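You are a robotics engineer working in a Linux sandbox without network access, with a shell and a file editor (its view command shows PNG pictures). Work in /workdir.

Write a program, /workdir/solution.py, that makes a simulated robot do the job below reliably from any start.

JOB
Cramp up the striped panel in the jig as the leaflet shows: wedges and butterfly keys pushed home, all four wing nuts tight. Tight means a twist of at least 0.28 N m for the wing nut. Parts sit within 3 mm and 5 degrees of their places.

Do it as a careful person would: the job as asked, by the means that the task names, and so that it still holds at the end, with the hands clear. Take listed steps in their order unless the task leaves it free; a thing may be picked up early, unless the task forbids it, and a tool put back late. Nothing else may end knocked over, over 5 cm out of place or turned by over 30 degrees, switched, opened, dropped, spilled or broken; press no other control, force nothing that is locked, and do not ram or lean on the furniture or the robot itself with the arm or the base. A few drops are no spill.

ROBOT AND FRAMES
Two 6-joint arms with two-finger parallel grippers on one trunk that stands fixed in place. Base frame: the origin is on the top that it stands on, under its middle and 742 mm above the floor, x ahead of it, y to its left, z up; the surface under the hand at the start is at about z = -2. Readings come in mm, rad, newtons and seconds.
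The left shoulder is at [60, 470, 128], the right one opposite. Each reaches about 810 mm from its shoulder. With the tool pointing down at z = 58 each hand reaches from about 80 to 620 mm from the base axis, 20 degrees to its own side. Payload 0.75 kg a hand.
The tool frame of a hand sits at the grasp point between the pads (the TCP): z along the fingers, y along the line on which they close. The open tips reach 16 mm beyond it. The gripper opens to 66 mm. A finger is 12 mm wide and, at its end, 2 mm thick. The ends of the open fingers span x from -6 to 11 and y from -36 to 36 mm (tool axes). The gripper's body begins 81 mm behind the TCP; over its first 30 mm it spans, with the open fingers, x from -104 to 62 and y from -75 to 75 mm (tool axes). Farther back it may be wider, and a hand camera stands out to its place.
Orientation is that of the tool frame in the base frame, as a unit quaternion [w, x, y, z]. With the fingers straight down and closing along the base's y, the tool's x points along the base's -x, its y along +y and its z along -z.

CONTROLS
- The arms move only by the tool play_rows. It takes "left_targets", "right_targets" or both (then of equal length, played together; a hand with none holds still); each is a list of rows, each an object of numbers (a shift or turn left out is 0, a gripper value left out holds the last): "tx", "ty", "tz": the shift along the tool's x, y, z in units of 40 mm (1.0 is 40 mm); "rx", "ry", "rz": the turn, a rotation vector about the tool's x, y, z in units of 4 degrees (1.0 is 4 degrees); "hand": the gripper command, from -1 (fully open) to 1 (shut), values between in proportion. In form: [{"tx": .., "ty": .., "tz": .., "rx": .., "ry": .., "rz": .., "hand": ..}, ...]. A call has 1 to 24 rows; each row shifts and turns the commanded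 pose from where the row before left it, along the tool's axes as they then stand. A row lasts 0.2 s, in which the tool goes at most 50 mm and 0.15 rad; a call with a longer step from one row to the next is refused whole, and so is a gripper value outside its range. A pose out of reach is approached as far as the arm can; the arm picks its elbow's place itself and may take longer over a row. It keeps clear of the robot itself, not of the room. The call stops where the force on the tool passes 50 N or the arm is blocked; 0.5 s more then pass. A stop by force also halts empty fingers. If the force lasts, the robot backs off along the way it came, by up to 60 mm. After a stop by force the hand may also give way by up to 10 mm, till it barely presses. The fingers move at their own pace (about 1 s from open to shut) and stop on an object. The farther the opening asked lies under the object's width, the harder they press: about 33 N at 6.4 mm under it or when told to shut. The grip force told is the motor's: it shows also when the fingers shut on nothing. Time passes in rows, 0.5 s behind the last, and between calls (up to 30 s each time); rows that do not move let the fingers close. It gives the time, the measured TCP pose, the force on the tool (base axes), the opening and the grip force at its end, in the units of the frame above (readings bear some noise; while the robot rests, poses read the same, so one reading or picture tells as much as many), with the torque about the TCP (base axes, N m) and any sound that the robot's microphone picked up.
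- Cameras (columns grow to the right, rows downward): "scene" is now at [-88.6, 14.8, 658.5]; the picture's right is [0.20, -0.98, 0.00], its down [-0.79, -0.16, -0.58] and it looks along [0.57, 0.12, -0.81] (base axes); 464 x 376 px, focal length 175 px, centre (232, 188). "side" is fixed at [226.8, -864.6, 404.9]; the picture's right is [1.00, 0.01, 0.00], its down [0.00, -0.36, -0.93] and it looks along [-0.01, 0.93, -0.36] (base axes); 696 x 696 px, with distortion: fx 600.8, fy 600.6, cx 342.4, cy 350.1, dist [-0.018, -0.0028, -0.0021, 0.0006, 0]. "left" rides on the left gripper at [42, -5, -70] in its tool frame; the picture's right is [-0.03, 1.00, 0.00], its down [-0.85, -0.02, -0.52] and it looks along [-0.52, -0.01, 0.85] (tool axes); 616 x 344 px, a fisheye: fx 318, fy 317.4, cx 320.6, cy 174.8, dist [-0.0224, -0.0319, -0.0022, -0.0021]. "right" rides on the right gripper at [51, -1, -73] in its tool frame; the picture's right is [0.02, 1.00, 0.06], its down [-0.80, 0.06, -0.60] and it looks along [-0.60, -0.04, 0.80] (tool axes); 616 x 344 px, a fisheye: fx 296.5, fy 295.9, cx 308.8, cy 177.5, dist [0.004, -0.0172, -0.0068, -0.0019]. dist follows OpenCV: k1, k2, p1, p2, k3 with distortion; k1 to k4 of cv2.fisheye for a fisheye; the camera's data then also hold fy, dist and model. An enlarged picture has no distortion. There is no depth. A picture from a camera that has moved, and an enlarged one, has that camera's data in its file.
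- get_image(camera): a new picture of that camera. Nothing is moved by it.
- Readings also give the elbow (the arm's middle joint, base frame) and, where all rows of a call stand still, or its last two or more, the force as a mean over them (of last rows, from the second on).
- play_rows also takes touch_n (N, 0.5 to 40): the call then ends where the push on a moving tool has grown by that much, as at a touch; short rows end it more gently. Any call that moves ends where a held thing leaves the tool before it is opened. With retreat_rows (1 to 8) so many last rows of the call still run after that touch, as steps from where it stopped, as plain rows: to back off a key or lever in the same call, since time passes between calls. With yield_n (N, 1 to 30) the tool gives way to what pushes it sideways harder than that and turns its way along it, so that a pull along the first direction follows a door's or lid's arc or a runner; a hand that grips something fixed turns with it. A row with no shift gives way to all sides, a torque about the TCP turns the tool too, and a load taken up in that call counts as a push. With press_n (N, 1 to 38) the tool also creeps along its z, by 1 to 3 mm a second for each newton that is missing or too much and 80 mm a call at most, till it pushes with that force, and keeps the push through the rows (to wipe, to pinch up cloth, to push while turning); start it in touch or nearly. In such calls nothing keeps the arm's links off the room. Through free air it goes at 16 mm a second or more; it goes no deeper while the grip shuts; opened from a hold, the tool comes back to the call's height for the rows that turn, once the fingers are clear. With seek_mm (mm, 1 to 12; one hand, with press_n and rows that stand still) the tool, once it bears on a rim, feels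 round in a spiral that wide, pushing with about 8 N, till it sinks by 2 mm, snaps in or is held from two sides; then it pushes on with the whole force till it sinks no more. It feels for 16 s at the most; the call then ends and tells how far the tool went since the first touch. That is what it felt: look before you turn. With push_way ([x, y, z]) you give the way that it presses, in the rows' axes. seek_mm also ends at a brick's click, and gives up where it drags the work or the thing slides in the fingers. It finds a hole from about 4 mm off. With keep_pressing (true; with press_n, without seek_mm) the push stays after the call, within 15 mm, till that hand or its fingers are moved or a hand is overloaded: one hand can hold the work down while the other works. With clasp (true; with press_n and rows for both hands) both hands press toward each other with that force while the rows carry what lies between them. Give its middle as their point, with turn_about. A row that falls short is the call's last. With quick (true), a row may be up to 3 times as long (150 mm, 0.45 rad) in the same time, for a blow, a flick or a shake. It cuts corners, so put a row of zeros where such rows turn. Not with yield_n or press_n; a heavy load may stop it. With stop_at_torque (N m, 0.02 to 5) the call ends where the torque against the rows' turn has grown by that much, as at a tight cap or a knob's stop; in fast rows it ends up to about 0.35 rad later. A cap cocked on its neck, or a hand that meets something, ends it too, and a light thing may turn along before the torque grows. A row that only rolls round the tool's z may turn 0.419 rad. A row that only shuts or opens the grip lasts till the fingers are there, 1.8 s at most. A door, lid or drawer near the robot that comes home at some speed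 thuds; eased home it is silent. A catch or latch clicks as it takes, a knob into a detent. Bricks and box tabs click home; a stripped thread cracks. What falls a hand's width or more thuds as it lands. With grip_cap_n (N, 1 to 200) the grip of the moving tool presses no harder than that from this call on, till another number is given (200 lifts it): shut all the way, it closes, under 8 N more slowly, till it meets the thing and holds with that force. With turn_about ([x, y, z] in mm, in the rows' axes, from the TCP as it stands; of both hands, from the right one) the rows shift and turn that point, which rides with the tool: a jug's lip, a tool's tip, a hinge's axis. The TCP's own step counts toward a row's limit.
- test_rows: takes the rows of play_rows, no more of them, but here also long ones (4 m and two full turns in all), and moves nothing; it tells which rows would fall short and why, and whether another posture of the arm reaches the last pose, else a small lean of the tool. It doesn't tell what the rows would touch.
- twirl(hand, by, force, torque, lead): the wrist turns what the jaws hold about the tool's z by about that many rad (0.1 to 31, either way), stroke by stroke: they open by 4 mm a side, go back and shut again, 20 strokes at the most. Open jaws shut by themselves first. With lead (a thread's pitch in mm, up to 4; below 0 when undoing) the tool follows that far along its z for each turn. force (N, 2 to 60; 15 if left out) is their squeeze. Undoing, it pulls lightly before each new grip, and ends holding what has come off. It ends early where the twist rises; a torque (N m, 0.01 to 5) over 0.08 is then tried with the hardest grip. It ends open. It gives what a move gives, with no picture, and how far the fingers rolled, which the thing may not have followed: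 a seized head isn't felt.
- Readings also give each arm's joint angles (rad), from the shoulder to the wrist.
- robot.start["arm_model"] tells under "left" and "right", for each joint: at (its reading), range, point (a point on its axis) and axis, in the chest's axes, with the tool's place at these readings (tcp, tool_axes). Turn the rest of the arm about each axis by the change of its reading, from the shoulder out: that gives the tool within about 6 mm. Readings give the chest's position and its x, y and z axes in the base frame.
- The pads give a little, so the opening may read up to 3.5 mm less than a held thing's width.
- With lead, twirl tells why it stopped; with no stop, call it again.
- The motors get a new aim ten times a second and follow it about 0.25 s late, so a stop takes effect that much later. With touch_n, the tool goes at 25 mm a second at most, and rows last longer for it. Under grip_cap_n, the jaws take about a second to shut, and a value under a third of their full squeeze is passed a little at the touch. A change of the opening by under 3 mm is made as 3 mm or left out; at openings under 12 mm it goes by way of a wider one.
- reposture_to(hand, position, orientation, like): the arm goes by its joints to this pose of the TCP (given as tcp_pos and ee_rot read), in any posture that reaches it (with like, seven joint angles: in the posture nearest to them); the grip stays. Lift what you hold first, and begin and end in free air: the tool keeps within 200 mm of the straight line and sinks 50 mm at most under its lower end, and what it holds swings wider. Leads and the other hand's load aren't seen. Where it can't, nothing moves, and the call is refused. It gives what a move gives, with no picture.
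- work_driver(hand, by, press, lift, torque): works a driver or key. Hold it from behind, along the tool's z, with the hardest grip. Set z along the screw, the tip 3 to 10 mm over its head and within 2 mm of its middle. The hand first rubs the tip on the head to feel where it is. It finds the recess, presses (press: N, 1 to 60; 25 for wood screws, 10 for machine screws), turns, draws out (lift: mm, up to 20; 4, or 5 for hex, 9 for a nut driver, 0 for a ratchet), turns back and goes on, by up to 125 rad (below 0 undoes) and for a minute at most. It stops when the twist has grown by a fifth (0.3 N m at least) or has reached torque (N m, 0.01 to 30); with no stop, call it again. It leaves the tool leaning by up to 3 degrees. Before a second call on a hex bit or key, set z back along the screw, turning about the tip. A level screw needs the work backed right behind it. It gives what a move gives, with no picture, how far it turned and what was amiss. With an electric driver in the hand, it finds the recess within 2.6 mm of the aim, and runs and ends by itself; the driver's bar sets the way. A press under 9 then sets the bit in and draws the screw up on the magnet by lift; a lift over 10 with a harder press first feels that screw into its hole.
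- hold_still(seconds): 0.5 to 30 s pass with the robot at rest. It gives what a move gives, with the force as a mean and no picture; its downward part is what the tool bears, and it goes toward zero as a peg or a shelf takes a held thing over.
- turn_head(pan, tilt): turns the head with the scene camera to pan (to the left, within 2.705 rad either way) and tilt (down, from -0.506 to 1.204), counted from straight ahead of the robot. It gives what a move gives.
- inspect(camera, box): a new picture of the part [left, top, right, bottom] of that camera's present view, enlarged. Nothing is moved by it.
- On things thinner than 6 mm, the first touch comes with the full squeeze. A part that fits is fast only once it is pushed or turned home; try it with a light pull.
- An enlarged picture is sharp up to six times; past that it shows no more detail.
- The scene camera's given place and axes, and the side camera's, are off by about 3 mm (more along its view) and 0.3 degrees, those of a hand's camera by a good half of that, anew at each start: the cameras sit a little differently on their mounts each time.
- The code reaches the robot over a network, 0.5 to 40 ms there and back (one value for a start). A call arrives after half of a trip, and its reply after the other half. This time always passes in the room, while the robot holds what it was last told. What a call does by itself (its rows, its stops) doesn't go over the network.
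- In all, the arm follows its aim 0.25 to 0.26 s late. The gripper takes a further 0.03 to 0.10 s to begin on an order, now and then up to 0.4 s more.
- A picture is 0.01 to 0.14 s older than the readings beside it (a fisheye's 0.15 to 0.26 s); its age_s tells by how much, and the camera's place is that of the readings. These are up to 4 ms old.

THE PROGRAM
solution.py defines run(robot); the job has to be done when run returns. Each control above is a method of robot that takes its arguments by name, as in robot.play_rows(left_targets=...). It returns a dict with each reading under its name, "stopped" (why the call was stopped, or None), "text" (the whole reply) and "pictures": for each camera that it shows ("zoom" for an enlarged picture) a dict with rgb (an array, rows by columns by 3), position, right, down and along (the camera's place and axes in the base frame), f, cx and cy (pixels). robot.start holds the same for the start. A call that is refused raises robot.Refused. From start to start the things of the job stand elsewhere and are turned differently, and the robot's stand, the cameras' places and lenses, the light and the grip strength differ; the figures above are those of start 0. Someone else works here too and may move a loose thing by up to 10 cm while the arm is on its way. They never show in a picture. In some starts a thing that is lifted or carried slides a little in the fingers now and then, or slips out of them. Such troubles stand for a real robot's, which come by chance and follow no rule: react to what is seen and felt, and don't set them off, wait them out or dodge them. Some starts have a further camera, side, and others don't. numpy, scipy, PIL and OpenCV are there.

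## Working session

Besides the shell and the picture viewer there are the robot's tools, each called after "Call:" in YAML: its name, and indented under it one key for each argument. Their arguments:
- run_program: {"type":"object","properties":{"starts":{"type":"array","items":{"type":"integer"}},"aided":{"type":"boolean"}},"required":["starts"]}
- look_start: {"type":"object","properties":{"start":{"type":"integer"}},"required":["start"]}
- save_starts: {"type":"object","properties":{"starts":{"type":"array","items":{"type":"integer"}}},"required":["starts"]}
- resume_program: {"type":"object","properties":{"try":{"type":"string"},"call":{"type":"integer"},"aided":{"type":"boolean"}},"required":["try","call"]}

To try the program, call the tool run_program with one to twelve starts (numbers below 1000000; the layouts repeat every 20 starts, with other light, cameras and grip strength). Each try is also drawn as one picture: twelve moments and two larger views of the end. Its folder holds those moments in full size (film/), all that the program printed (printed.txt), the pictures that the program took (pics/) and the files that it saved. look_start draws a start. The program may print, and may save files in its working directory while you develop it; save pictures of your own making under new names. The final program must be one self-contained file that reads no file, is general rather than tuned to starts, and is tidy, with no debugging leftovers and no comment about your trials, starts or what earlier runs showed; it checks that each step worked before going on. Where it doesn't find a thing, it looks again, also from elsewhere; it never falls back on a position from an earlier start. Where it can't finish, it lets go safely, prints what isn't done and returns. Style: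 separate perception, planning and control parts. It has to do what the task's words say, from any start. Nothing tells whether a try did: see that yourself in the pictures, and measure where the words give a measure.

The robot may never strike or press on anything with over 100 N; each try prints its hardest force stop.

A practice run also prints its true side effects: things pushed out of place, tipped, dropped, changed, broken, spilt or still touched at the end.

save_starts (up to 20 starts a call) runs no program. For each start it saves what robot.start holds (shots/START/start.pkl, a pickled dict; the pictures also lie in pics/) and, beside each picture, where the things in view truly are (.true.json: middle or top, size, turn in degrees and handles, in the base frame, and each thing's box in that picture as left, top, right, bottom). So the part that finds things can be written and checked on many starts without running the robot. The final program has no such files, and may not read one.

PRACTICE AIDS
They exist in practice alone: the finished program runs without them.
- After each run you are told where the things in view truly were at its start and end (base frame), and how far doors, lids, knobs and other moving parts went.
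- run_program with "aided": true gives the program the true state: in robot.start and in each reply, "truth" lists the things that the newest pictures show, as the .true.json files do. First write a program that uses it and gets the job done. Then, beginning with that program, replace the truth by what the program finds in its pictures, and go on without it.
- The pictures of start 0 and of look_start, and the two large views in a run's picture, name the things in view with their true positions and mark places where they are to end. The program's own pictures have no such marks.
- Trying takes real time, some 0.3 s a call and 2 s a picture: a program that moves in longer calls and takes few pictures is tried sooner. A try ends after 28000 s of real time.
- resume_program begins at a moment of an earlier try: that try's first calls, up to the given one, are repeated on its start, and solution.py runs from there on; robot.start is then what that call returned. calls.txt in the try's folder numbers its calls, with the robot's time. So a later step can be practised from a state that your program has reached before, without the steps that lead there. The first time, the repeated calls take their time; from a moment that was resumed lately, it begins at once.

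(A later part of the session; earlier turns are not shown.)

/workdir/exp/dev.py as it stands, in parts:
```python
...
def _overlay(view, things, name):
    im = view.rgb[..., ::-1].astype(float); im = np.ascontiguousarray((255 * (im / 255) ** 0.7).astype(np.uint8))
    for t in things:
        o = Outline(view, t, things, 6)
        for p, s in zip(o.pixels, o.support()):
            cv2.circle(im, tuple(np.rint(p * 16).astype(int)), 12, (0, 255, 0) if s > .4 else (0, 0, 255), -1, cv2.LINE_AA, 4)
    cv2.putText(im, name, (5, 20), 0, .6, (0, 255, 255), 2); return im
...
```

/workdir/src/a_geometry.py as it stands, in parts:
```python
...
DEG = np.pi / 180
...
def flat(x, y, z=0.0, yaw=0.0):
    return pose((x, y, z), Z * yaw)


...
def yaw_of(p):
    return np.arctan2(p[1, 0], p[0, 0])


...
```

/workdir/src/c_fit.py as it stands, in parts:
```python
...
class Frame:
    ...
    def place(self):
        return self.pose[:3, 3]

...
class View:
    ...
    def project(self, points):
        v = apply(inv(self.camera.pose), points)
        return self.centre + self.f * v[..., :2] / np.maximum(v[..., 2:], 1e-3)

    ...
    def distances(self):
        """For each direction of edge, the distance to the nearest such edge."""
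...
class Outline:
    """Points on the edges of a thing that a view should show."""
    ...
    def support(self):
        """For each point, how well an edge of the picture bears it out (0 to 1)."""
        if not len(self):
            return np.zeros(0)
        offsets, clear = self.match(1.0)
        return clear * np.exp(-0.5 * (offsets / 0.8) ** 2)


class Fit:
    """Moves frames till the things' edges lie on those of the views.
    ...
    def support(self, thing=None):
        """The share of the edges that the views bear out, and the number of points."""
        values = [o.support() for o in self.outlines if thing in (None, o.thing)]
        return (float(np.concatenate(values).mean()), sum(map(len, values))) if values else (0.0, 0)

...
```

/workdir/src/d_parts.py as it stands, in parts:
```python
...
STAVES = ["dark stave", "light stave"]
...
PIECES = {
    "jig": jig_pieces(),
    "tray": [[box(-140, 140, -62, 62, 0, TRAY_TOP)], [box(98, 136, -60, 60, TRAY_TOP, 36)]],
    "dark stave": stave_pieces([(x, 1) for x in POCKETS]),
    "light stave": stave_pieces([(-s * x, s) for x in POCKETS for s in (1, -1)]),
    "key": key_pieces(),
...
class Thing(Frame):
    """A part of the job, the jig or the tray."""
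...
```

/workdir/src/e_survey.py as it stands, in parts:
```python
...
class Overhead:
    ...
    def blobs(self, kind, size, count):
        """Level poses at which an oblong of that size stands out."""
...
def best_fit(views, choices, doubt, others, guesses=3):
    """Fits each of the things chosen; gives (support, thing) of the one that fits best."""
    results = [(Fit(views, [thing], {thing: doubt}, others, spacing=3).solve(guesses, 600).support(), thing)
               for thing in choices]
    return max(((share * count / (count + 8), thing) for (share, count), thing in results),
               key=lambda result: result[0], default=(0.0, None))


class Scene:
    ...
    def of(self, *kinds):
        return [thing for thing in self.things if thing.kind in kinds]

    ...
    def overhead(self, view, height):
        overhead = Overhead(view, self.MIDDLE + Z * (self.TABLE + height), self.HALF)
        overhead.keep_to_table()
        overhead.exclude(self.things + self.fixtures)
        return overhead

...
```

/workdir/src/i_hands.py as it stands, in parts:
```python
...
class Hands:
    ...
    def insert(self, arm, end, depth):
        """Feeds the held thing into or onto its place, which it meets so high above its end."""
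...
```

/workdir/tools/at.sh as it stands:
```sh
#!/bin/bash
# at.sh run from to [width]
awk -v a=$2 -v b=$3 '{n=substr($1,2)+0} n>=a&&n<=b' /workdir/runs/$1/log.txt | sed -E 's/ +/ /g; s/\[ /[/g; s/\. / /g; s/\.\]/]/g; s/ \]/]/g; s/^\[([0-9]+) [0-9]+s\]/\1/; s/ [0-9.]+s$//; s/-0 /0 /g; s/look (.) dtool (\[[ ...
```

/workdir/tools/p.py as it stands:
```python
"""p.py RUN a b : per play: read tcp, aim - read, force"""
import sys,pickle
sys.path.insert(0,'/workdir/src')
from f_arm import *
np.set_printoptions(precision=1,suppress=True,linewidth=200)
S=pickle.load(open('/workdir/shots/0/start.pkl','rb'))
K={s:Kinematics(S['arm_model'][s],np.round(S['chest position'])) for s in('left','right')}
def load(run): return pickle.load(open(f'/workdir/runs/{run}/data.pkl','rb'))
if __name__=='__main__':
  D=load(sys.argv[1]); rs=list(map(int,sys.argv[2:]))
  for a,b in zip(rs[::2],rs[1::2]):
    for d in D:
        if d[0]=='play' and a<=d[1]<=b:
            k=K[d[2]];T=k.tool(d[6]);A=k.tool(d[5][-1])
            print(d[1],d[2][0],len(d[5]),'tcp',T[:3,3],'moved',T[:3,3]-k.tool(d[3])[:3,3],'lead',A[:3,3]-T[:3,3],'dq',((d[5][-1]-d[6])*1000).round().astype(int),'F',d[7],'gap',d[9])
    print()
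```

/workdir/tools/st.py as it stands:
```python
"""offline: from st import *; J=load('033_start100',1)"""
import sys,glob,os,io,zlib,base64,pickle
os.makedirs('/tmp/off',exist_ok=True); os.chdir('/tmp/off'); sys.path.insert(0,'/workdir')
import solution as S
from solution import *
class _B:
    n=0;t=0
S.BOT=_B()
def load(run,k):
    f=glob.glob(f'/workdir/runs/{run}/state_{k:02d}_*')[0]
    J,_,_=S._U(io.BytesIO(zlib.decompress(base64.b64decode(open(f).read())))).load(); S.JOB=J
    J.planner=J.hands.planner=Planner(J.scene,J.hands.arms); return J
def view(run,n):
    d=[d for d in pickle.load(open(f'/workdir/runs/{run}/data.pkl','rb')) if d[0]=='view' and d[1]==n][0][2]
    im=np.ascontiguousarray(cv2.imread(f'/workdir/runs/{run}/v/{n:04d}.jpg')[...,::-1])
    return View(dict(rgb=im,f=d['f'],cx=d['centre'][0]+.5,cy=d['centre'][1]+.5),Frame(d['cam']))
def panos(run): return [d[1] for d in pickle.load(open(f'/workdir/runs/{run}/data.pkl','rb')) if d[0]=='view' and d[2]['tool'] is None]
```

Call:
run_program:
  starts: [112,113,114,115,116,117,118,119,120,121,127,128]

```text
start 112: the program ran to its end; ended at 2101 s after 1397 calls; force stops 0; side effects: none; picture: runs/035_start112/film.png
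truly, at the start (base frame, mm): dark stave middle [205.0, 282.0, 0.0], turned 81.0 degrees; light stave middle [109.0, 148.0, 0.0], turned 105.0 degrees; dark stave middle [434.0, 247.0, 0.0], turned -99.0 degrees; butterfly key middle [499.0, 128.0, 2.0], turned -89.0 degrees; butterfly key middle [526.0, 192.0, 2.0], turned -113.0 degrees; butterfly key middle [354.0, 276.0, 2.0], turned -97.0 degrees; butterfly key middle [524.0, 246.0, 2.0], turned -101.0 degrees; clamping bar middle [446.0, -248.0, 2.0], turned 8.0 degrees; clamping bar middle [314.0, -368.0, 2.0], turned 1.0 degrees; red wedge middle [593.0, -468.0, 35.0], turned 84.0 degrees; red wedge middle [586.0, -533.0, 35.0], turned 84.0 degrees; thick washer middle [481.0, -457.0, 11.0], turned -107.0 degrees; thick washer middle [475.0, -522.0, 11.0], turned -92.0 degrees; thick washer middle [537.0, -462.0, 11.0], turned -88.0 degrees; thick washer middle [530.0, -528.0, 11.0], turned -91.0 degrees; wing nut middle [383.0, -450.0, 10.0], turned 57.0 degrees
truly, at the end (base frame, mm): dark stave middle [395.0, -73.0, 32.0], turned 94.0 degrees; light stave middle [345.0, -76.0, 32.0], turned 94.0 degrees; dark stave middle [296.0, -79.0, 32.0], turned -86.0 degrees; butterfly key middle [316.0, -15.0, 44.0], turned -86.0 degrees; butterfly key middle [322.0, -99.0, 44.0], turned -86.0 degrees; butterfly key middle [374.0, -137.0, 44.0], turned -86.0 degrees; butterfly key middle [369.0, -53.0, 44.0], turned -86.0 degrees; clamping bar middle [351.0, -185.0, 54.0], turned -176.0 degrees; clamping bar middle [338.0, 32.0, 54.0], turned -176.0 degrees; red wedge middle [268.0, -128.0, 44.0], turned 94.0 degrees; red wedge middle [262.0, -37.0, 44.0], turned 94.0 degrees; thick washer middle [454.0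, -177.0, 67.0], turned -98.0 degrees; thick washer middle [252.0, -190.0, 67.0], turned 66.0 degrees; thick washer middle [439.0, 38.0, 67.0], turned 35.0 degrees; thick washer middle [236.0, 23.0, 67.0], turned -22.0 degrees; wing nut middle [454.0, -177.0, 80.0], turned 101.0 degrees
DONE 1397 2041

start 113: the program ran to its end; ended at 2199 s after 1474 calls; force stops 0; side effects: none; picture: runs/035_start113/film.png
truly, at the start (base frame, mm): dark stave middle [229.0, 492.0, 9.0], turned -72.0 degrees; light stave middle [461.0, 422.0, 9.0], turned -111.0 degrees; dark stave middle [342.0, 461.0, 9.0], turned -93.0 degrees; butterfly key middle [498.0, 325.0, 11.0], turned -86.0 degrees; butterfly key middle [553.0, 374.0, 11.0], turned -84.0 degrees; butterfly key middle [560.0, 439.0, 11.0], turned -74.0 degrees; butterfly key middle [626.0, 461.0, 11.0], turned -80.0 degrees; clamping bar middle [461.0, -108.0, 11.0], turned -9.0 degrees; clamping bar middle [193.0, -148.0, 11.0], turned -9.0 degrees; red wedge middle [471.0, -325.0, 45.0], turned 90.0 degrees; red wedge middle [471.0, -392.0, 45.0], turned 90.0 degrees; thick washer middle [358.0, -325.0, 20.0], turned 80.0 degrees; thick washer middle [357.0, -391.0, 20.0], turned 92.0 degrees; thick washer middle [414.0, -326.0, 20.0], turned 103.0 degrees; thick washer middle [414.0, -391.0, 20.0], turned -102.0 degrees; wing nut middle [261.0, -312.0, 19.0], turned 98.0 degrees
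truly, at the end (base frame, mm): dark stave middle [292.0, 102.0, 42.0], turned -96.0 degrees; light stave middle [342.0, 97.0, 42.0], turned -96.0 degrees; dark stave middle [393.0, 91.0, 42.0], turned 84.0 degrees; butterfly key middle [360.0, 31.0, 54.0], turned -97.0 degrees; butterfly key middle [370.0, 115.0, 54.0], turned 84.0 degrees; butterfly key middle [315.0, 78.0, 54.0], turned -96.0 degrees; butterfly key middle [324.0, 162.0, 54.0], turned 83.0 degrees; clamping bar middle [331.0, -12.0, 63.0], turned -6.0 degrees; clamping bar middle [354.0, 205.0, 63.0], turned 174.0 degrees; red wedge middle [266.0, 153.0, 54.0], turned 84.0 degrees; red wedge middle [256.0, 59.0, 54.0], turned 84.0 degrees; thick washer middle [228.0, 0.0, 77.0], turned 166.0 degrees; thick washer middle [433.0, -23.0, 77.0], turned -33.0 degrees; thick washer middle [252.0, 217.0, 77.0], turned 99.0 degrees; thick washer middle [457.0, 194.0, 77.0], turned 159.0 degrees; wing nut middle [252.0, 217.0, 90.0], turned -89.0 degrees
TROUBLE 26 lay_stave the dark stave is not where it was
DONE 1474 2133

start 114: the program ran to its end; ended at 250 s after 234 calls; force stops 0; side effects: none; picture: runs/035_start114/film.png
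truly, at the start (base frame, mm): dark stave middle [317.0, 325.0, 9.0], turned -94.0 degrees; light stave middle [163.0, 235.0, 9.0], turned -111.0 degrees; dark stave middle [443.0, 334.0, 9.0], turned -88.0 degrees; butterfly key middle [504.0, 156.0, 11.0], turned -75.0 degrees; butterfly key middle [544.0, 284.0, 11.0], turned -92.0 degrees; butterfly key middle [592.0, 232.0, 11.0], turned -72.0 degrees; butterfly key middle [513.0, 344.0, 11.0], turned -84.0 degrees; clamping bar middle [238.0, -233.0, 11.0], turned -1.0 degrees; clamping bar middle [294.0, -307.0, 11.0], turned 2.0 degrees; red wedge middle [519.0, -390.0, 49.0], turned 87.0 degrees; red wedge middle [515.0, -463.0, 49.0], turned -94.0 degrees; thick washer middle [393.0, -383.0, 21.0], turned 80.0 degrees; thick washer middle [389.0, -456.0, 21.0], turned -87.0 degrees; thick washer middle [456.0, -387.0, 21.0], turned 111.0 degrees; thick washer middle [452.0, -460.0, 21.0], turned 92.0 degrees; wing nut middle [257.0, -372.0, 21.0], turned -112.0 degrees
truly, at the end (base frame, mm): dark stave middle [383.0, -24.0, 45.0], turned 84.0 degrees; light stave middle [327.0, -19.0, 45.0], turned 84.0 degrees; dark stave middle [272.0, -13.0, 45.0], turned -96.0 degrees; butterfly key middle [504.0, 156.0, 11.0], turned -75.0 degrees; butterfly key middle [544.0, 284.0, 11.0], turned -92.0 degrees; butterfly key middle [592.0, 232.0, 11.0], turned -72.0 degrees; butterfly key middle [513.0, 344.0, 11.0], turned -84.0 degrees; clamping bar middle [238.0, -233.0, 11.0], turned -1.0 degrees; clamping bar middle [294.0, -307.0, 11.0], turned 2.0 degrees; red wedge middle [519.0, -390.0, 49.0], turned 87.0 degrees; red wedge middle [515.0, -463.0, 49.0], turned -94.0 degrees; thick washer middle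 [393.0, -383.0, 21.0], turned 80.0 degrees; thick washer middle [389.0, -456.0, 21.0], turned -87.0 degrees; thick washer middle [456.0, -387.0, 21.0], turned 111.0 degrees; thick washer middle [452.0, -460.0, 21.0], turned 92.0 degrees; wing nut middle [257.0, -372.0, 21.0], turned -112.0 degrees
TROUBLE 156 drive_wedge no loose wedge is to be seen
TROUBLE 182 drive_wedge no loose wedge is to be seen
TROUBLE 208 drive_wedge no loose wedge is to be seen
TROUBLE 234 drive_wedge no loose wedge is to be seen
FAIL 234 Trouble('no loose wedge is to be seen')

start 115: the program ran to its end; ended at 1042 s after 721 calls; force stops 0; side effects: press nut is still touched; picture: runs/035_start115/film.png
truly, at the start (base frame, mm): dark stave middle [169.0, 216.0, 10.0], turned -58.0 degrees; light stave middle [335.0, 251.0, 10.0], turned -86.0 degrees; dark stave middle [451.0, 234.0, 10.0], turned -104.0 degrees; butterfly key middle [503.0, 25.0, 12.0], turned -89.0 degrees; butterfly key middle [505.0, 138.0, 12.0], turned -149.0 degrees; butterfly key middle [608.0, 205.0, 12.0], turned -81.0 degrees; butterfly key middle [578.0, 321.0, 12.0], turned -91.0 degrees; clamping bar middle [369.0, -310.0, 12.0], turned -1.0 degrees; clamping bar middle [386.0, -405.0, 12.0], turned -9.0 degrees; red wedge middle [477.0, -507.0, 48.0], turned 84.0 degrees; red wedge middle [470.0, -576.0, 48.0], turned 84.0 degrees; thick washer middle [358.0, -495.0, 21.0], turned -87.0 degrees; thick washer middle [350.0, -564.0, 21.0], turned -102.0 degrees; thick washer middle [418.0, -500.0, 21.0], turned 65.0 degrees; thick washer middle [410.0, -569.0, 21.0], turned 76.0 degrees; wing nut middle [252.0, -484.0, 21.0], turned -6.0 degrees
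truly, at the end (base frame, mm): dark stave middle [272.0, -103.0, 44.0], turned -96.0 degrees; light stave middle [326.0, -108.0, 44.0], turned -96.0 degrees; dark stave middle [379.0, -113.0, 44.0], turned 84.0 degrees; butterfly key middle [306.0, -39.0, 57.0], turned -96.0 degrees; butterfly key middle [345.0, -177.0, 57.0], turned -96.0 degrees; butterfly key middle [296.0, -128.0, 57.0], turned -96.0 degrees; butterfly key middle [354.0, -88.0, 57.0], turned -96.0 degrees; clamping bar middle [315.0, -223.0, 67.0], turned -6.0 degrees; clamping bar middle [337.0, 5.0, 67.0], turned 174.0 degrees; red wedge middle [235.0, -150.0, 57.0], turned 84.0 degrees; red wedge middle [245.0, -52.0, 57.0], turned 84.0 degrees; thick washer middle [422.0, -234.0, 82.0], turned 93.0 degrees; thick washer middle [206.0, -213.0, 82.0], turned 18.0 degrees; thick washer middle [444.0, -6.0, 82.0], turned 154.0 degrees; thick washer middle [228.0, 17.0, 82.0], turned -74.0 degrees; wing nut middle [445.0, -5.0, 103.0], turned -175.0 degrees
TROUBLE 26 lay_stave the dark stave is not where it was
TROUBLE 627 start_nut the right arm was stopped: stopped in row 11 (right hand): the held thing left the tool; the commanded pose is now the m
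TROUBLE 663 start_nut the nut is not held as it should be
TROUBLE 689 start_nut the nut is not where it was
TROUBLE 721 start_nut something is in the right hand's way
FAIL 721 Trouble("something is in the right hand's way")

start 116: the program ran to its end; ended at 1940 s after 1293 calls; force stops 0; side effects: none; picture: runs/035_start116/film.png
truly, at the start (base frame, mm): dark stave middle [92.0, 221.0, 5.0], turned -80.0 degrees; light stave middle [213.0, 244.0, 5.0], turned -107.0 degrees; dark stave middle [313.0, 303.0, 5.0], turned -96.0 degrees; butterfly key middle [338.0, 135.0, 7.0], turned -53.0 degrees; butterfly key middle [439.0, 113.0, 7.0], turned -103.0 degrees; butterfly key middle [447.0, 216.0, 7.0], turned -94.0 degrees; butterfly key middle [448.0, 408.0, 7.0], turned -105.0 degrees; clamping bar middle [446.0, -251.0, 7.0], turned 16.0 degrees; clamping bar middle [374.0, -333.0, 7.0], turned 4.0 degrees; red wedge middle [491.0, -447.0, 39.0], turned 84.0 degrees; red wedge middle [484.0, -510.0, 39.0], turned 84.0 degrees; thick washer middle [383.0, -435.0, 15.0], turned -95.0 degrees; thick washer middle [376.0, -498.0, 15.0], turned -105.0 degrees; thick washer middle [437.0, -441.0, 15.0], turned -120.0 degrees; thick washer middle [430.0, -505.0, 15.0], turned -85.0 degrees; wing nut middle [293.0, -410.0, 15.0], turned 79.0 degrees
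truly, at the end (base frame, mm): dark stave middle [253.0, -80.0, 37.0], turned -83.0 degrees; light stave middle [301.0, -74.0, 37.0], turned -83.0 degrees; dark stave middle [349.0, -68.0, 36.0], turned 97.0 degrees; butterfly key middle [270.0, -17.0, 48.0], turned -83.0 degrees; butterfly key middle [280.0, -98.0, 48.0], turned -83.0 degrees; butterfly key middle [332.0, -131.0, 48.0], turned 97.0 degrees; butterfly key middle [323.0, -51.0, 48.0], turned -83.0 degrees; clamping bar middle [313.0, -178.0, 57.0], turned -173.0 degrees; clamping bar middle [288.0, 28.0, 57.0], turned 7.0 degrees; red wedge middle [229.0, -129.0, 48.0], turned 97.0 degrees; red wedge middle [219.0, -40.0, 48.0], turned 97.0 degrees; thick washer middle [411.0, -166.0, 70.0], turned -47.0 degrees; thick washer middle [216.0, -190.0, 70.0], turned -155.0 degrees; thick washer middle [387.0, 40.0, 70.0], turned -8.0 degrees; thick washer middle [190.0, 17.0, 70.0], turned 137.0 degrees; wing nut middle [411.0, -166.0, 82.0], turned 17.0 degrees
DONE 1293 1934

start 117: the program ran to its end; ended at 1943 s after 1266 calls; force stops 0; side effects: none; picture: runs/035_start117/film.png
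truly, at the start (base frame, mm): dark stave middle [138.0, 248.0, 1.0], turned -110.0 degrees; light stave middle [414.0, 337.0, 1.0], turned 79.0 degrees; dark stave middle [261.0, 354.0, 1.0], turned 81.0 degrees; butterfly key middle [496.0, 132.0, 3.0], turned -127.0 degrees; butterfly key middle [583.0, 198.0, 3.0], turned -80.0 degrees; butterfly key middle [607.0, 268.0, 3.0], turned -79.0 degrees; butterfly key middle [571.0, 333.0, 3.0], turned -130.0 degrees; clamping bar middle [361.0, -244.0, 3.0], turned 1.0 degrees; clamping bar middle [285.0, -298.0, 3.0], turned -5.0 degrees; red wedge middle [432.0, -403.0, 38.0], turned 94.0 degrees; red wedge middle [437.0, -470.0, 38.0], turned 94.0 degrees; thick washer middle [317.0, -411.0, 12.0], turned 110.0 degrees; thick washer middle [320.0, -478.0, 12.0], turned 98.0 degrees; thick washer middle [374.0, -407.0, 12.0], turned 107.0 degrees; thick washer middle [378.0, -474.0, 12.0], turned 87.0 degrees; wing nut middle [197.0, -430.0, 12.0], turned 66.0 degrees
truly, at the end (base frame, mm): dark stave middle [271.0, -18.0, 35.0], turned -94.0 degrees; light stave middle [323.0, -21.0, 35.0], turned 86.0 degrees; dark stave middle [374.0, -25.0, 35.0], turned 86.0 degrees; butterfly key middle [344.0, -87.0, 47.0], turned 86.0 degrees; butterfly key middle [301.0, 45.0, 47.0], turned -94.0 degrees; butterfly key middle [295.0, -41.0, 47.0], turned -94.0 degrees; butterfly key middle [350.0, -1.0, 47.0], turned 86.0 degrees; clamping bar middle [329.0, 90.0, 57.0], turned 176.0 degrees; clamping bar middle [314.0, -133.0, 57.0], turned -4.0 degrees; red wedge middle [243.0, 31.0, 46.0], turned 86.0 degrees; red wedge middle [236.0, -64.0, 47.0], turned 86.0 degrees; thick washer middle [420.0, -140.0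, 71.0], turned 102.0 degrees; thick washer middle [210.0, -126.0, 71.0], turned -59.0 degrees; thick washer middle [225.0, 96.0, 71.0], turned -139.0 degrees; thick washer middle [436.0, 82.0, 71.0], turned -171.0 degrees; wing nut middle [210.0, -125.0, 84.0], turned 134.0 degrees
TROUBLE 97 lay_stave the dark stave is not where it was
DONE 1266 2001

start 118: the program ran to its end; ended at 2135 s after 1405 calls; force stops 0; side effects: none; picture: runs/035_start118/film.png
truly, at the start (base frame, mm): dark stave middle [99.0, 172.0, 2.0], turned -95.0 degrees; light stave middle [276.0, 359.0, 2.0], turned -81.0 degrees; dark stave middle [408.0, 283.0, 2.0], turned -88.0 degrees; butterfly key middle [503.0, 201.0, 4.0], turned -90.0 degrees; butterfly key middle [475.0, 256.0, 4.0], turned -83.0 degrees; butterfly key middle [554.0, 339.0, 4.0], turned -58.0 degrees; butterfly key middle [497.0, 365.0, 4.0], turned -53.0 degrees; clamping bar middle [410.0, -254.0, 4.0], turned 6.0 degrees; clamping bar middle [353.0, -342.0, 4.0], turned -8.0 degrees; red wedge middle [593.0, -455.0, 40.0], turned 84.0 degrees; red wedge middle [586.0, -525.0, 40.0], turned 84.0 degrees; thick washer middle [473.0, -443.0, 14.0], turned 91.0 degrees; thick washer middle [466.0, -512.0, 14.0], turned 65.0 degrees; thick washer middle [533.0, -449.0, 14.0], turned -89.0 degrees; thick washer middle [526.0, -518.0, 14.0], turned -125.0 degrees; wing nut middle [373.0, -429.0, 13.0], turned 123.0 degrees
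truly, at the end (base frame, mm): dark stave middle [386.0, -47.0, 37.0], turned 92.0 degrees; light stave middle [333.0, -49.0, 37.0], turned -88.0 degrees; dark stave middle [279.0, -51.0, 37.0], turned -88.0 degrees; butterfly key middle [358.0, -25.0, 49.0], turned -88.0 degrees; butterfly key middle [362.0, -115.0, 50.0], turned -88.0 degrees; butterfly key middle [304.0, 17.0, 49.0], turned 92.0 degrees; butterfly key middle [307.0, -73.0, 49.0], turned -88.0 degrees; clamping bar middle [337.0, -164.0, 60.0], turned 2.0 degrees; clamping bar middle [330.0, 66.0, 60.0], turned 2.0 degrees; red wedge middle [248.0, -102.0, 49.0], turned 92.0 degrees; red wedge middle [245.0, -4.0, 49.0], turned 92.0 degrees; thick washer middle [228.0, -169.0, 74.0], turned -174.0 degrees; thick washer middle [446.0, -162.0, 74.0], turned -51.0 degrees; thick washer middle [437.0, 70.0, 74.0], turned -78.0 degrees; thick washer middle [220.0, 63.0, 74.0], turned 92.0 degrees; wing nut middle [438.0, 70.0, 88.0], turned -137.0 degrees
DONE 1405 2176

start 119: the program ran to its end; ended at 511 s after 373 calls; force stops 0; side effects: none; picture: runs/035_start119/film.png
truly, at the start (base frame, mm): dark stave middle [241.0, 490.0, 1.0], turned -89.0 degrees; light stave middle [354.0, 483.0, 1.0], turned -103.0 degrees; dark stave middle [449.0, 403.0, 1.0], turned -102.0 degrees; butterfly key middle [561.0, 313.0, 3.0], turned -70.0 degrees; butterfly key middle [650.0, 360.0, 3.0], turned -134.0 degrees; butterfly key middle [531.0, 384.0, 3.0], turned -135.0 degrees; butterfly key middle [662.0, 467.0, 3.0], turned -79.0 degrees; clamping bar middle [407.0, -130.0, 3.0], turned -15.0 degrees; clamping bar middle [283.0, -161.0, 3.0], turned -8.0 degrees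; red wedge middle [523.0, -340.0, 38.0], turned 75.0 degrees; red wedge middle [506.0, -404.0, 38.0], turned 75.0 degrees; thick washer middle [413.0, -309.0, 12.0], turned -112.0 degrees; thick washer middle [395.0, -374.0, 12.0], turned 58.0 degrees; thick washer middle [468.0, -324.0, 12.0], turned -88.0 degrees; thick washer middle [450.0, -388.0, 12.0], turned -133.0 degrees; wing nut middle [290.0, -281.0, 12.0], turned -109.0 degrees
truly, at the end (base frame, mm): dark stave middle [308.0, 96.0, 35.0], turned -95.0 degrees; light stave middle [359.0, 92.0, 35.0], turned 85.0 degrees; dark stave middle [410.0, 87.0, 35.0], turned 85.0 degrees; butterfly key middle [378.0, 26.0, 47.0], turned -95.0 degrees; butterfly key middle [331.0, 73.0, 46.0], turned 85.0 degrees; butterfly key middle [386.0, 111.0, 47.0], turned 85.0 degrees; butterfly key middle [662.0, 467.0, 3.0], turned -79.0 degrees; clamping bar middle [407.0, -130.0, 3.0], turned -15.0 degrees; clamping bar middle [283.0, -161.0, 3.0], turned -8.0 degrees; red wedge middle [281.0, 147.0, 46.0], turned -95.0 degrees; red wedge middle [272.0, 52.0, 46.0], turned -95.0 degrees; thick washer middle [412.0, -310.0, 12.0], turned -112.0 degrees; thick washer middle [394.0, -374.0, 12.0], turned 58.0 degrees; thick washer middle [467.0, -325.0, 12.0], turned -88.0 degrees; thick washer middle [449.0, -389.0, 12.0], turned -134.0 degrees; wing nut middle [290.0, -281.0, 12.0], turned -109.0 degrees
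TROUBLE 332 set_key no hand can get at the key
TROUBLE 347 set_key no hand can get at the key
TROUBLE 360 set_key no hand can get at the key
TROUBLE 373 set_key no hand can get at the key
FAIL 373 Trouble('no hand can get at the key')

start 120: the program ran to its end; ended at 240 s after 242 calls; force stops 0; side effects: none; picture: runs/035_start120/film.png
truly, at the start (base frame, mm): dark stave middle [321.0, 483.0, 8.0], turned 99.0 degrees; light stave middle [201.0, 456.0, 8.0], turned 96.0 degrees; dark stave middle [475.0, 392.0, 8.0], turned -91.0 degrees; butterfly key middle [514.0, 216.0, 10.0], turned -75.0 degrees; butterfly key middle [604.0, 380.0, 10.0], turned -90.0 degrees; butterfly key middle [552.0, 336.0, 10.0], turned -131.0 degrees; butterfly key middle [552.0, 459.0, 10.0], turned -80.0 degrees; clamping bar middle [352.0, -114.0, 10.0], turned -9.0 degrees; clamping bar middle [304.0, -187.0, 10.0], turned -15.0 degrees; red wedge middle [356.0, -305.0, 44.0], turned 80.0 degrees; red wedge middle [344.0, -371.0, 44.0], turned 80.0 degrees; thick washer middle [242.0, -284.0, 19.0], turned -121.0 degrees; thick washer middle [230.0, -351.0, 19.0], turned 81.0 degrees; thick washer middle [299.0, -295.0, 19.0], turned -87.0 degrees; thick washer middle [287.0, -361.0, 19.0], turned 96.0 degrees; wing nut middle [132.0, -276.0, 19.0], turned -137.0 degrees
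truly, at the end (base frame, mm): dark stave middle [392.0, 88.0, 41.0], turned 83.0 degrees; light stave middle [341.0, 93.0, 41.0], turned 83.0 degrees; dark stave middle [290.0, 99.0, 41.0], turned -97.0 degrees; butterfly key middle [514.0, 216.0, 10.0], turned -75.0 degrees; butterfly key middle [604.0, 380.0, 10.0], turned -90.0 degrees; butterfly key middle [552.0, 336.0, 10.0], turned -131.0 degrees; butterfly key middle [552.0, 459.0, 10.0], turned -80.0 degrees; clamping bar middle [352.0, -114.0, 10.0], turned -9.0 degrees; clamping bar middle [304.0, -187.0, 10.0], turned -15.0 degrees; red wedge middle [356.0, -305.0, 44.0], turned 80.0 degrees; red wedge middle [344.0, -371.0, 44.0], turned 80.0 degrees; thick washer middle [242.0, -284.0, 19.0], turned -121.0 degrees; thick washer middle [230.0, -351.0, 19.0], turned 81.0 degrees; thick washer middle [299.0, -295.0, 19.0], turned -87.0 degrees; thick washer middle [287.0, -361.0, 19.0], turned 96.0 degrees; wing nut middle [132.0, -276.0, 19.0], turned -137.0 degrees
TROUBLE 164 drive_wedge no loose wedge is to be seen
TROUBLE 190 drive_wedge no loose wedge is to be seen
TROUBLE 216 drive_wedge no loose wedge is to be seen
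TROUBLE 242 drive_wedge no loose wedge is to be seen
FAIL 242 Trouble('no loose wedge is to be seen')

start 121: the program ran to its end; ended at 2152 s after 1373 calls; force stops 0; side effects: none; picture: runs/035_start121/film.png
truly, at the start (base frame, mm): dark stave middle [122.0, 174.0, 0.0], turned -90.0 degrees; light stave middle [411.0, 310.0, 0.0], turned -91.0 degrees; dark stave middle [274.0, 276.0, 0.0], turned -68.0 degrees; butterfly key middle [476.0, 26.0, 2.0], turned -87.0 degrees; butterfly key middle [453.0, 123.0, 2.0], turned -104.0 degrees; butterfly key middle [551.0, 273.0, 2.0], turned -116.0 degrees; butterfly key middle [494.0, 281.0, 2.0], turned -90.0 degrees; clamping bar middle [355.0, -298.0, 2.0], turned -7.0 degrees; clamping bar middle [365.0, -397.0, 2.0], turned -8.0 degrees; red wedge middle [448.0, -522.0, 35.0], turned 75.0 degrees; red wedge middle [431.0, -584.0, 35.0], turned 75.0 degrees; thick washer middle [341.0, -494.0, 10.0], turned 62.0 degrees; thick washer middle [325.0, -556.0, 10.0], turned 72.0 degrees; thick washer middle [394.0, -508.0, 10.0], turned 66.0 degrees; thick washer middle [378.0, -570.0, 10.0], turned 74.0 degrees; wing nut middle [225.0, -470.0, 10.0], turned 138.0 degrees
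truly, at the end (base frame, mm): dark stave middle [278.0, -98.0, 32.0], turned -92.0 degrees; light stave middle [327.0, -100.0, 32.0], turned 88.0 degrees; dark stave middle [376.0, -102.0, 32.0], turned 88.0 degrees; butterfly key middle [305.0, -38.0, 43.0], turned -92.0 degrees; butterfly key middle [302.0, -120.0, 43.0], turned 88.0 degrees; butterfly key middle [350.0, -162.0, 43.0], turned -92.0 degrees; butterfly key middle [353.0, -80.0, 43.0], turned 88.0 degrees; clamping bar middle [323.0, -206.0, 53.0], turned -2.0 degrees; clamping bar middle [332.0, 6.0, 53.0], turned -2.0 degrees; red wedge middle [247.0, -144.0, 43.0], turned 88.0 degrees; red wedge middle [250.0, -52.0, 43.0], turned 88.0 degrees; thick washer middle [423.0, -209.0, 66.0], turned 77.0 degrees; thick washer middle [224.0, -203.0, 66.0], turned -160.0 degrees; thick washer middle [431.0, 1.0, 66.0], turned 167.0 degrees; thick washer middle [231.0, 8.0, 66.0], turned 150.0 degrees; wing nut middle [423.0, -210.0, 78.0], turned 149.0 degrees
DONE 1373 2219

start 127: the program ran to its end; ended at 1956 s after 1307 calls; force stops 0; side effects: none; picture: runs/035_start127/film.png
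truly, at the start (base frame, mm): dark stave middle [275.0, 325.0, 9.0], turned 92.0 degrees; light stave middle [116.0, 205.0, 9.0], turned 86.0 degrees; dark stave middle [382.0, 275.0, 9.0], turned -87.0 degrees; butterfly key middle [472.0, 85.0, 11.0], turned -98.0 degrees; butterfly key middle [450.0, 206.0, 11.0], turned -78.0 degrees; butterfly key middle [529.0, 255.0, 11.0], turned -101.0 degrees; butterfly key middle [479.0, 381.0, 11.0], turned -74.0 degrees; clamping bar middle [229.0, -282.0, 11.0], turned -2.0 degrees; clamping bar middle [204.0, -338.0, 11.0], turned 3.0 degrees; red wedge middle [460.0, -465.0, 48.0], turned 84.0 degrees; red wedge middle [452.0, -536.0, 48.0], turned 84.0 degrees; thick washer middle [338.0, -452.0, 21.0], turned 92.0 degrees; thick washer middle [330.0, -523.0, 21.0], turned 98.0 degrees; thick washer middle [398.0, -459.0, 21.0], turned 91.0 degrees; thick washer middle [390.0, -530.0, 21.0], turned 65.0 degrees; wing nut middle [222.0, -430.0, 21.0], turned -94.0 degrees
truly, at the end (base frame, mm): dark stave middle [360.0, -55.0, 45.0], turned 88.0 degrees; light stave middle [306.0, -53.0, 45.0], turned -92.0 degrees; dark stave middle [251.0, -51.0, 45.0], turned -92.0 degrees; butterfly key middle [280.0, 16.0, 57.0], turned 88.0 degrees; butterfly key middle [331.0, -122.0, 57.0], turned 88.0 degrees; butterfly key middle [334.0, -31.0, 57.0], turned -92.0 degrees; butterfly key middle [278.0, -75.0, 57.0], turned 88.0 degrees; clamping bar middle [308.0, 65.0, 68.0], turned 178.0 degrees; clamping bar middle [301.0, -172.0, 68.0], turned 178.0 degrees; red wedge middle [216.0, -101.0, 57.0], turned 88.0 degrees; red wedge middle [219.0, -1.0, 57.0], turned 88.0 degrees; thick washer middle [414.0, -174.0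, 83.0], turned 97.0 degrees; thick washer middle [190.0, -168.0, 83.0], turned -137.0 degrees; thick washer middle [420.0, 60.0, 83.0], turned -146.0 degrees; thick washer middle [199.0, 68.0, 83.0], turned -142.0 degrees; wing nut middle [413.0, -174.0, 96.0], turned 17.0 degrees
DONE 1307 1911

start 128: the program ran to its end; ended at 926 s after 680 calls; force stops 0; side effects: none; picture: runs/035_start128/film.png
truly, at the start (base frame, mm): dark stave middle [270.0, 439.0, 4.0], turned 89.0 degrees; light stave middle [192.0, 458.0, 4.0], turned 87.0 degrees; dark stave middle [376.0, 431.0, 4.0], turned -98.0 degrees; butterfly key middle [465.0, 270.0, 7.0], turned -116.0 degrees; butterfly key middle [464.0, 337.0, 7.0], turned -72.0 degrees; butterfly key middle [440.0, 377.0, 7.0], turned -74.0 degrees; butterfly key middle [454.0, 502.0, 7.0], turned -93.0 degrees; clamping bar middle [364.0, -120.0, 7.0], turned 2.0 degrees; clamping bar middle [240.0, -211.0, 7.0], turned 5.0 degrees; red wedge middle [518.0, -300.0, 44.0], turned 84.0 degrees; red wedge middle [511.0, -372.0, 44.0], turned 84.0 degrees; thick washer middle [395.0, -288.0, 16.0], turned 69.0 degrees; thick washer middle [389.0, -359.0, 16.0], turned 76.0 degrees; thick washer middle [457.0, -294.0, 16.0], turned 69.0 degrees; thick washer middle [450.0, -366.0, 16.0], turned 55.0 degrees; wing nut middle [287.0, -276.0, 16.0], turned -105.0 degrees
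truly, at the end (base frame, mm): dark stave middle [359.0, 81.0, 40.0], turned 92.0 degrees; light stave middle [304.0, 79.0, 40.0], turned -88.0 degrees; dark stave middle [249.0, 77.0, 40.0], turned -88.0 degrees; butterfly key middle [331.0, 103.0, 53.0], turned -88.0 degrees; butterfly key middle [274.0, 147.0, 53.0], turned -88.0 degrees; butterfly key middle [278.0, 55.0, 53.0], turned 92.0 degrees; butterfly key middle [334.0, 11.0, 54.0], turned 92.0 degrees; clamping bar middle [308.0, -39.0, 64.0], turned -177.0 degrees; clamping bar middle [299.0, 198.0, 64.0], turned -178.0 degrees; red wedge middle [214.0, 128.0, 53.0], turned 92.0 degrees; red wedge middle [217.0, 25.0, 53.0], turned 92.0 degrees; thick washer middle [450.0, -131.0, -4.0], turned -22.0 degrees; thick washer middle [420.0, -34.0, 79.0], turned -12.0 degrees; thick washer middle [411.0, 203.0, 79.0], turned 166.0 degrees; thick washer middle [188.0, 194.0, 79.0], turned -95.0 degrees; wing nut middle [286.0, -276.0, 16.0], turned -105.0 degrees
TROUBLE 99 lay_stave the dark stave is not where it was
TROUBLE 356 slip_on the right arm was stopped: stopped in row 7 (right hand): the held thing left the tool; the commanded pose is now the me
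TROUBLE 549 slip_on the right arm was stopped: stopped in row 19 (right hand): the held thing left the tool; the commanded pose is now the m
TROUBLE 602 slip_on no loose washer is to be seen
TROUBLE 628 slip_on no loose washer is to be seen
TROUBLE 654 slip_on no loose washer is to be seen
TROUBLE 680 slip_on no loose washer is to be seen
FAIL 680 Trouble('no loose washer is to be seen')
```

```bash
cd /workdir; head -1 runs/03[35]_start*/log.txt | grep scale | awk '{printf "%s ", $0~/ 21 mounts/ ? "ok" : $0}' | cut -c1-600; echo; cat > /tmp/t.py <<'E'
import sys; sys.path.insert(0,'/workdir/tools')
from st import *
ims=[]
for run in ('035_start114','035_start120'):
    J=load(run,0); v=view(run,panos(run)[0])
    print([(t.kind,t.place.round().tolist(),round(yaw_of(t.pose)/DEG),round(Fit([v],[t],{},J.scene.things).support()[0],2)) for t in J.scene.of('tray','wedge','washer','nut')])
    im=S._overlay(v,J.scene.things,run); c=v.project(J.scene.of('tray')[0].place).astype(int) if J.scene.of('tray') else np.array([1700,600])
    ims.append(im[c[1]-200:c[1]+200,c[0]-250:c[0]+250])
cv2.imwrite('/workdir/view/a.png',np.hstack(ims))
E
python /tmp/t.py; tools/at.sh 035_start115 590 630 150 | grep -v " way "
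```

```text
[]
[]
591 r [0.8 0.8 -0.4 0 0 -0] jig 0.69/529 washer 0.70/74 [0.3 0.7 -0.2 0 0.1 -0] injig [-105.9 -112.7 77.9 0.1 0 -150]
591 CHECK washer [0.1 -0.7 -0.2] 0.1
591 STEP 22 start_nut [('nut', array([106., 112]))] real 920
591 HOP nut [252 -482 8] right cost 3.2 to [444 -2 90] True
593 r [-1.4 3.4 1.3 -0.1 0 -0] jig 0.78/237 nut 0.78/109 [-0.1 -0.2 0 0 0 0.5] injig [-34.5 -372.2 9.8 0 0 -0.2]
594 settle 1 True [0.9 -0.4 0.3] [-0.1 0.1 0.2] bend 2.35
595 r [0.3 0.2 0.3 0.1 0 -0] jig 0.76/124 nut 0.83/137 [-0.1 0.1 0 0 0 -0.1] injig [-34.6 -372.1 9.8 0 0 -0.3]
596 settle 1 True [-0.2 0.9 -0.7] [-0.2 -0.1 -0.1] bend 2.39
597 gap 0 -> 38.3 32.3 N
599 r [-0.6 0.7 0.3 0 -0.1 0] jig 0.00/0 held 0.90/159 [0.3 0.3 0.3 0.1 -0.1 -0.5] injig [-36.9 -372.2 37.9 0.1 0 -0.4]
602 r [0 0.3 0.4 -0.2 -0.1 -0.1] jig 0.72/197 held 0.86/157 [0.7 -1.1 0.3 -0.3 -0.1 0.1] injig [108.1 113.1 115.8 -0.5 0.2 120.1]
609 settle 7 False [-0.4 0.6 -0.8] [0 0.3 0.2] bend 0.69
610 r [0.2 0.3 0.2 0 0 -0] jig 0.70/171 held 0.87/160 [-0.4 0 -0.9 -2.3 -1.5 0.6] injig [106.1 112 92.1 -0.1 -3.7 120.4]
617 settle 7 False [0.9 1.9 -0.6] [1 0.9 0.4] bend 0.59
618 r [-0.1 -0.1 0.1 0 0 0] jig 0.70/179 held 0.85/164 [-0.2 -2.7 0.3 -7.7 0.4 0.7] injig [108.9 115.2 93.5 -4.4 -9.4 120.3]
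625 settle 7 False [0.1 -0.5 -4.5] [-0.2 -0.4 -0.1] bend 0.03
626 bear [0 0 -4] off [0.3 -0.2 0.4] [-0.2 -0.3 0.2] F [3 2.5 6.1] gap 38.3
627 TEXT ['stopped in row 11 (right hand): the held thing left the tool; the commanded pose is now the measured one'] stopped in row 11 (right hand): 
627 TROUBLE the right arm was stopped: stopped in row 11 (right hand): the held thing left the tool; the commanded pose is now the measured one
```

View /workdir/view/a.png

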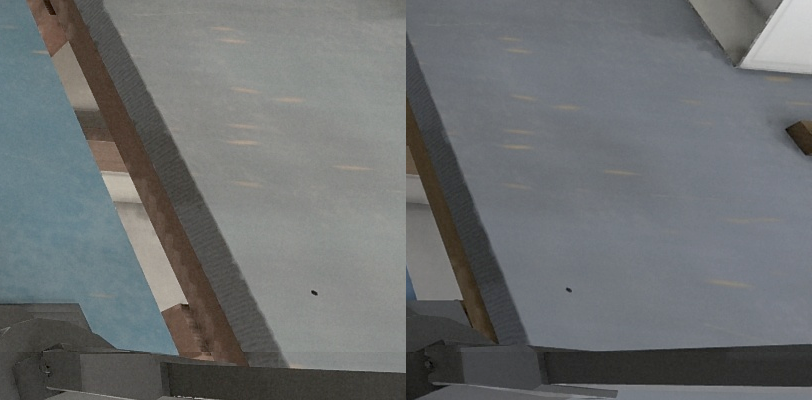

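```bash
cd /workdir && cat > /tmp/t.py <<'E'
import sys; sys.path.insert(0,'/workdir/tools')
from st import *
ims=[]
for r in sorted(glob.glob('/workdir/runs/03[35]_*')):
    run=r.split('/')[-1]
    J=load(run,0); v=view(run,panos(run)[0]); sc=J.scene
    print(run[-3:],len(sc.things),' '.join(f"{k[:4]} {min([Fit([v],[t],{},sc.things,spacing=3).support()[0] for t in sc.of(k)],default=0):.2f}" for k in PIECES), round(v.noise,2))
    if not sc.of('tray'):
        sc.things=sc.of('jig',*STAVES); o=sc.overhead(v,8); size=Thing('tray',sc.scale).size
        for at in o.blobs('tray',size,3):
            s,t=best_fit([v],[Thing('tray',sc.scale,at@flat(0,0,-8,y)) for y in (0,np.pi)],[6,6,.3,0,0,.04],sc.things); print('   ',at[:3,3],round(yaw_of(at)/DEG),round(s,2),t.place.round(),round(yaw_of(t.pose)/DEG))
            if len(ims)<2 and s>.4 and (not ims or run[-3:]=='120'):
                im=S._overlay(v,[t],run); c=v.project(t.place).astype(int); ims.append(im[c[1]-230:c[1]+230,c[0]-230:c[0]+230])
cv2.imwrite('/workdir/view/a.png',np.hstack(ims))
E
python /tmp/t.py
```

```text
100 20 jig 0.74 tray 0.65 dark 0.75 ligh 0.86 key 0.74 wedg 0.88 bar 0.79 wash 0.76 nut 0.66 0.43
101 21 jig 0.56 tray 0.77 dark 0.79 ligh 0.88 key 0.80 wedg 0.90 bar 0.85 wash 0.69 nut 0.73 0.5
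102 21 jig 0.73 tray 0.65 dark 0.78 ligh 0.91 key 0.61 wedg 0.74 bar 0.82 wash 0.59 nut 0.74 0.62
103 21 jig 0.71 tray 0.68 dark 0.80 ligh 0.87 key 0.77 wedg 0.77 bar 0.83 wash 0.74 nut 0.77 0.48
104 21 jig 0.71 tray 0.58 dark 0.68 ligh 0.85 key 0.75 wedg 0.79 bar 0.82 wash 0.56 nut 0.64 0.77
105 19 jig 0.70 tray 0.73 dark 0.76 ligh 0.88 key 0.78 wedg 0.76 bar 0.83 wash 0.51 nut 0.66 0.85
106 21 jig 0.72 tray 0.71 dark 0.81 ligh 0.90 key 0.80 wedg 0.81 bar 0.80 wash 0.70 nut 0.66 0.6
107 21 jig 0.71 tray 0.77 dark 0.73 ligh 0.87 key 0.63 wedg 0.78 bar 0.85 wash 0.60 nut 0.66 0.65
108 21 jig 0.70 tray 0.68 dark 0.82 ligh 0.78 key 0.70 wedg 0.83 bar 0.73 wash 0.49 nut 0.64 0.57
109 21 jig 0.68 tray 0.65 dark 0.77 ligh 0.88 key 0.63 wedg 0.77 bar 0.78 wash 0.45 nut 0.59 0.73
110 21 jig 0.73 tray 0.72 dark 0.84 ligh 0.89 key 0.80 wedg 0.80 bar 0.86 wash 0.47 nut 0.72 0.41
111 21 jig 0.74 tray 0.67 dark 0.77 ligh 0.88 key 0.73 wedg 0.84 bar 0.82 wash 0.63 nut 0.64 0.74
112 21 jig 0.73 tray 0.78 dark 0.80 ligh 0.90 key 0.77 wedg 0.90 bar 0.87 wash 0.55 nut 0.65 0.5
113 21 jig 0.71 tray 0.76 dark 0.81 ligh 0.88 key 0.74 wedg 0.87 bar 0.92 wash 0.55 nut 0.62 0.65
114 10 jig 0.70 tray 0.00 dark 0.77 ligh 0.87 key 0.68 wedg 0.00 bar 0.86 wash 0.00 nut 0.00 0.83
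    [ 392. -411.    6.] 179 0.54 [ 395. -413.   -2.] -3
    [701.  93.   6.] 176 0.38 [709.  88.  -2.] -177
    [ 314. -327.    6.] 85 0.33 [ 316. -324.   -2.] 87
115 20 jig 0.70 tray 0.64 dark 0.81 ligh 0.87 key 0.68 wedg 0.83 bar 0.81 wash 0.50 nut 0.69 0.51
116 21 jig 0.75 tray 0.70 dark 0.84 ligh 0.89 key 0.75 wedg 0.91 bar 0.81 wash 0.58 nut 0.68 0.5
117 21 jig 0.72 tray 0.67 dark 0.76 ligh 0.91 key 0.78 wedg 0.80 bar 0.83 wash 0.71 nut 0.69 0.48
118 21 jig 0.73 tray 0.68 dark 0.81 ligh 0.87 key 0.66 wedg 0.81 bar 0.89 wash 0.53 nut 0.64 0.4
119 20 jig 0.71 tray 0.68 dark 0.82 ligh 0.89 key 0.79 wedg 0.85 bar 0.71 wash 0.45 nut 0.69 0.51
120 9 jig 0.69 tray 0.00 dark 0.76 ligh 0.82 key 0.73 wedg 0.00 bar 0.70 wash 0.00 nut 0.00 0.54
    [ 236. -312.    6.] 169 0.52 [ 235. -313.   -2.] -10
    [719. -36.   6.] 175 0.41 [720. -30.  -2.] -6
    [725.  45.   6.] 179 0.28 [727.  48.  -2.] -6
121 21 jig 0.71 tray 0.77 dark 0.81 ligh 0.88 key 0.76 wedg 0.89 bar 0.85 wash 0.69 nut 0.68 0.54
127 21 jig 0.73 tray 0.71 dark 0.80 ligh 0.90 key 0.59 wedg 0.82 bar 0.88 wash 0.62 nut 0.73 0.49
128 21 jig 0.70 tray 0.60 dark 0.82 ligh 0.73 key 0.75 wedg 0.81 bar 0.75 wash 0.55 nut 0.58 0.55
```

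View /workdir/view/a.png

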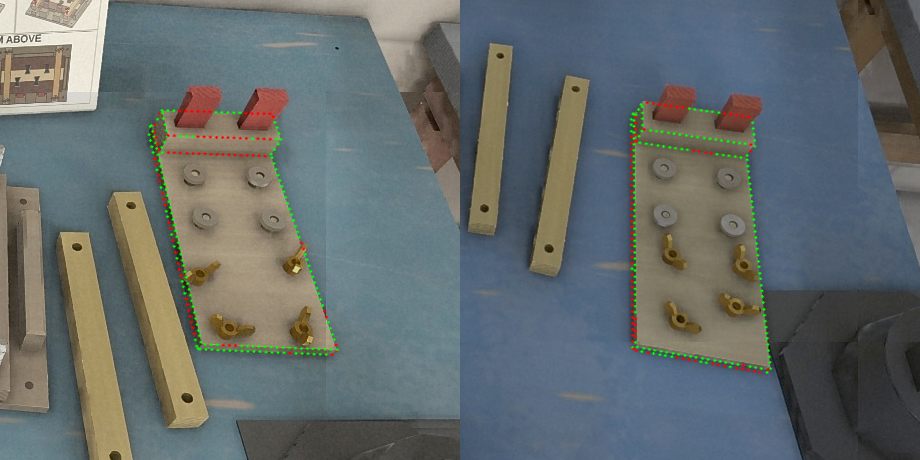

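```bash
cd /workdir && ls runs/035_start128 | grep state | tail -2; cat > /tmp/t.py <<'E'
import sys; sys.path.insert(0,'/workdir/tools')
from st import *
run='035_start128'; J=load(run,21); ps=panos(run); print(ps); v=view(run,ps[-1]); sc=J.scene
print(v.size,v.f)
d=v.distances.min(0)==0
m=np.zeros(d.shape,np.uint8)
for t in sc.things:
    o=Outline(v,t,sc.things,1)
    for p in o.pixels: cv2.circle(m,tuple(np.rint(p).astype(int)),3,1,-1)
im=(v.rgb[...,::-1]*1.3).clip(0,255).astype(np.uint8); im[d&(m==0)]=(0,0,255)
c=v.project(np.array([380,-50,0.])).astype(int); cv2.imwrite('/workdir/view/a.png',im[c[1]-330:c[1]+330,c[0]-550:c[0]+550])
E
python /tmp/t.py; tools/at.sh 035_start128 350 357 130 | grep -v settle; python tools/p.py 035_start128 355 356 547 549
```

```text
state_20_537.txt
state_21_586.txt
[24, 114, 372, 565, 602, 615, 628, 641, 654, 667, 680]
[1856 1128] 722.8
351 r [-1.2 -0.5 1.5 -0.1 -0.1 -0.2] jig 0.52/154 bar 0.97/234 [0.1 0.3 0 0 0 -0] injig [-70.5 -272 -0.1 0 0 -176.6]
353 r [-0.5 -0.3 0 0 0.1 0.2] jig 0.66/25 bar 0.96/262 [0.5 -0.4 0 0 0 -0.2] injig [-71 -271.7 -0.1 0 0 -176.8]
355 gap 0 -> 29.2 32.9 N
356 TEXT ['stopped in row 7 (right hand): the held thing left the tool; the commanded pose is now the measured one'] stopped in ro
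356 TROUBLE the right arm was stopped: stopped in row 7 (right hand): the held thing left the tool; the commanded pose is now the 
357 way r [[320, -495, 290]]
355 r 2 tcp [ 231.5 -205.9   21. ] moved [ 0.5 -0.2 -0.3] lead [-0.5 -3.4 -3.4] dq [-3  7  5  1  2  2] F [-1.3  3.6  7.6] gap 29.2
356 r 7 tcp [ 231.8 -205.9   50.6] moved [ 0.3 -0.  29.6] lead [-0.6  3.3  4.6] dq [ 6 -8 -9  2  7 -5] F [0.9 2.1 0.1] gap 0.0

547 r 7 tcp [ 395.3 -279.8   59.2] moved [-0.7 -0.4 29.4] lead [1.6 3.5 6.1] dq [  4 -13  -5   3  -4  -3] F [ 2.4 -0.3 -5.7] gap 23.8
549 r 27 tcp [ 426.1 -103.8  109.1] moved [ 30.8 176.   49.9] lead [-12.8  72.1  16.6] dq [  91   95 -208   36   12 -569] F [-1.1 -1.8 -0.7] gap 0.0
```

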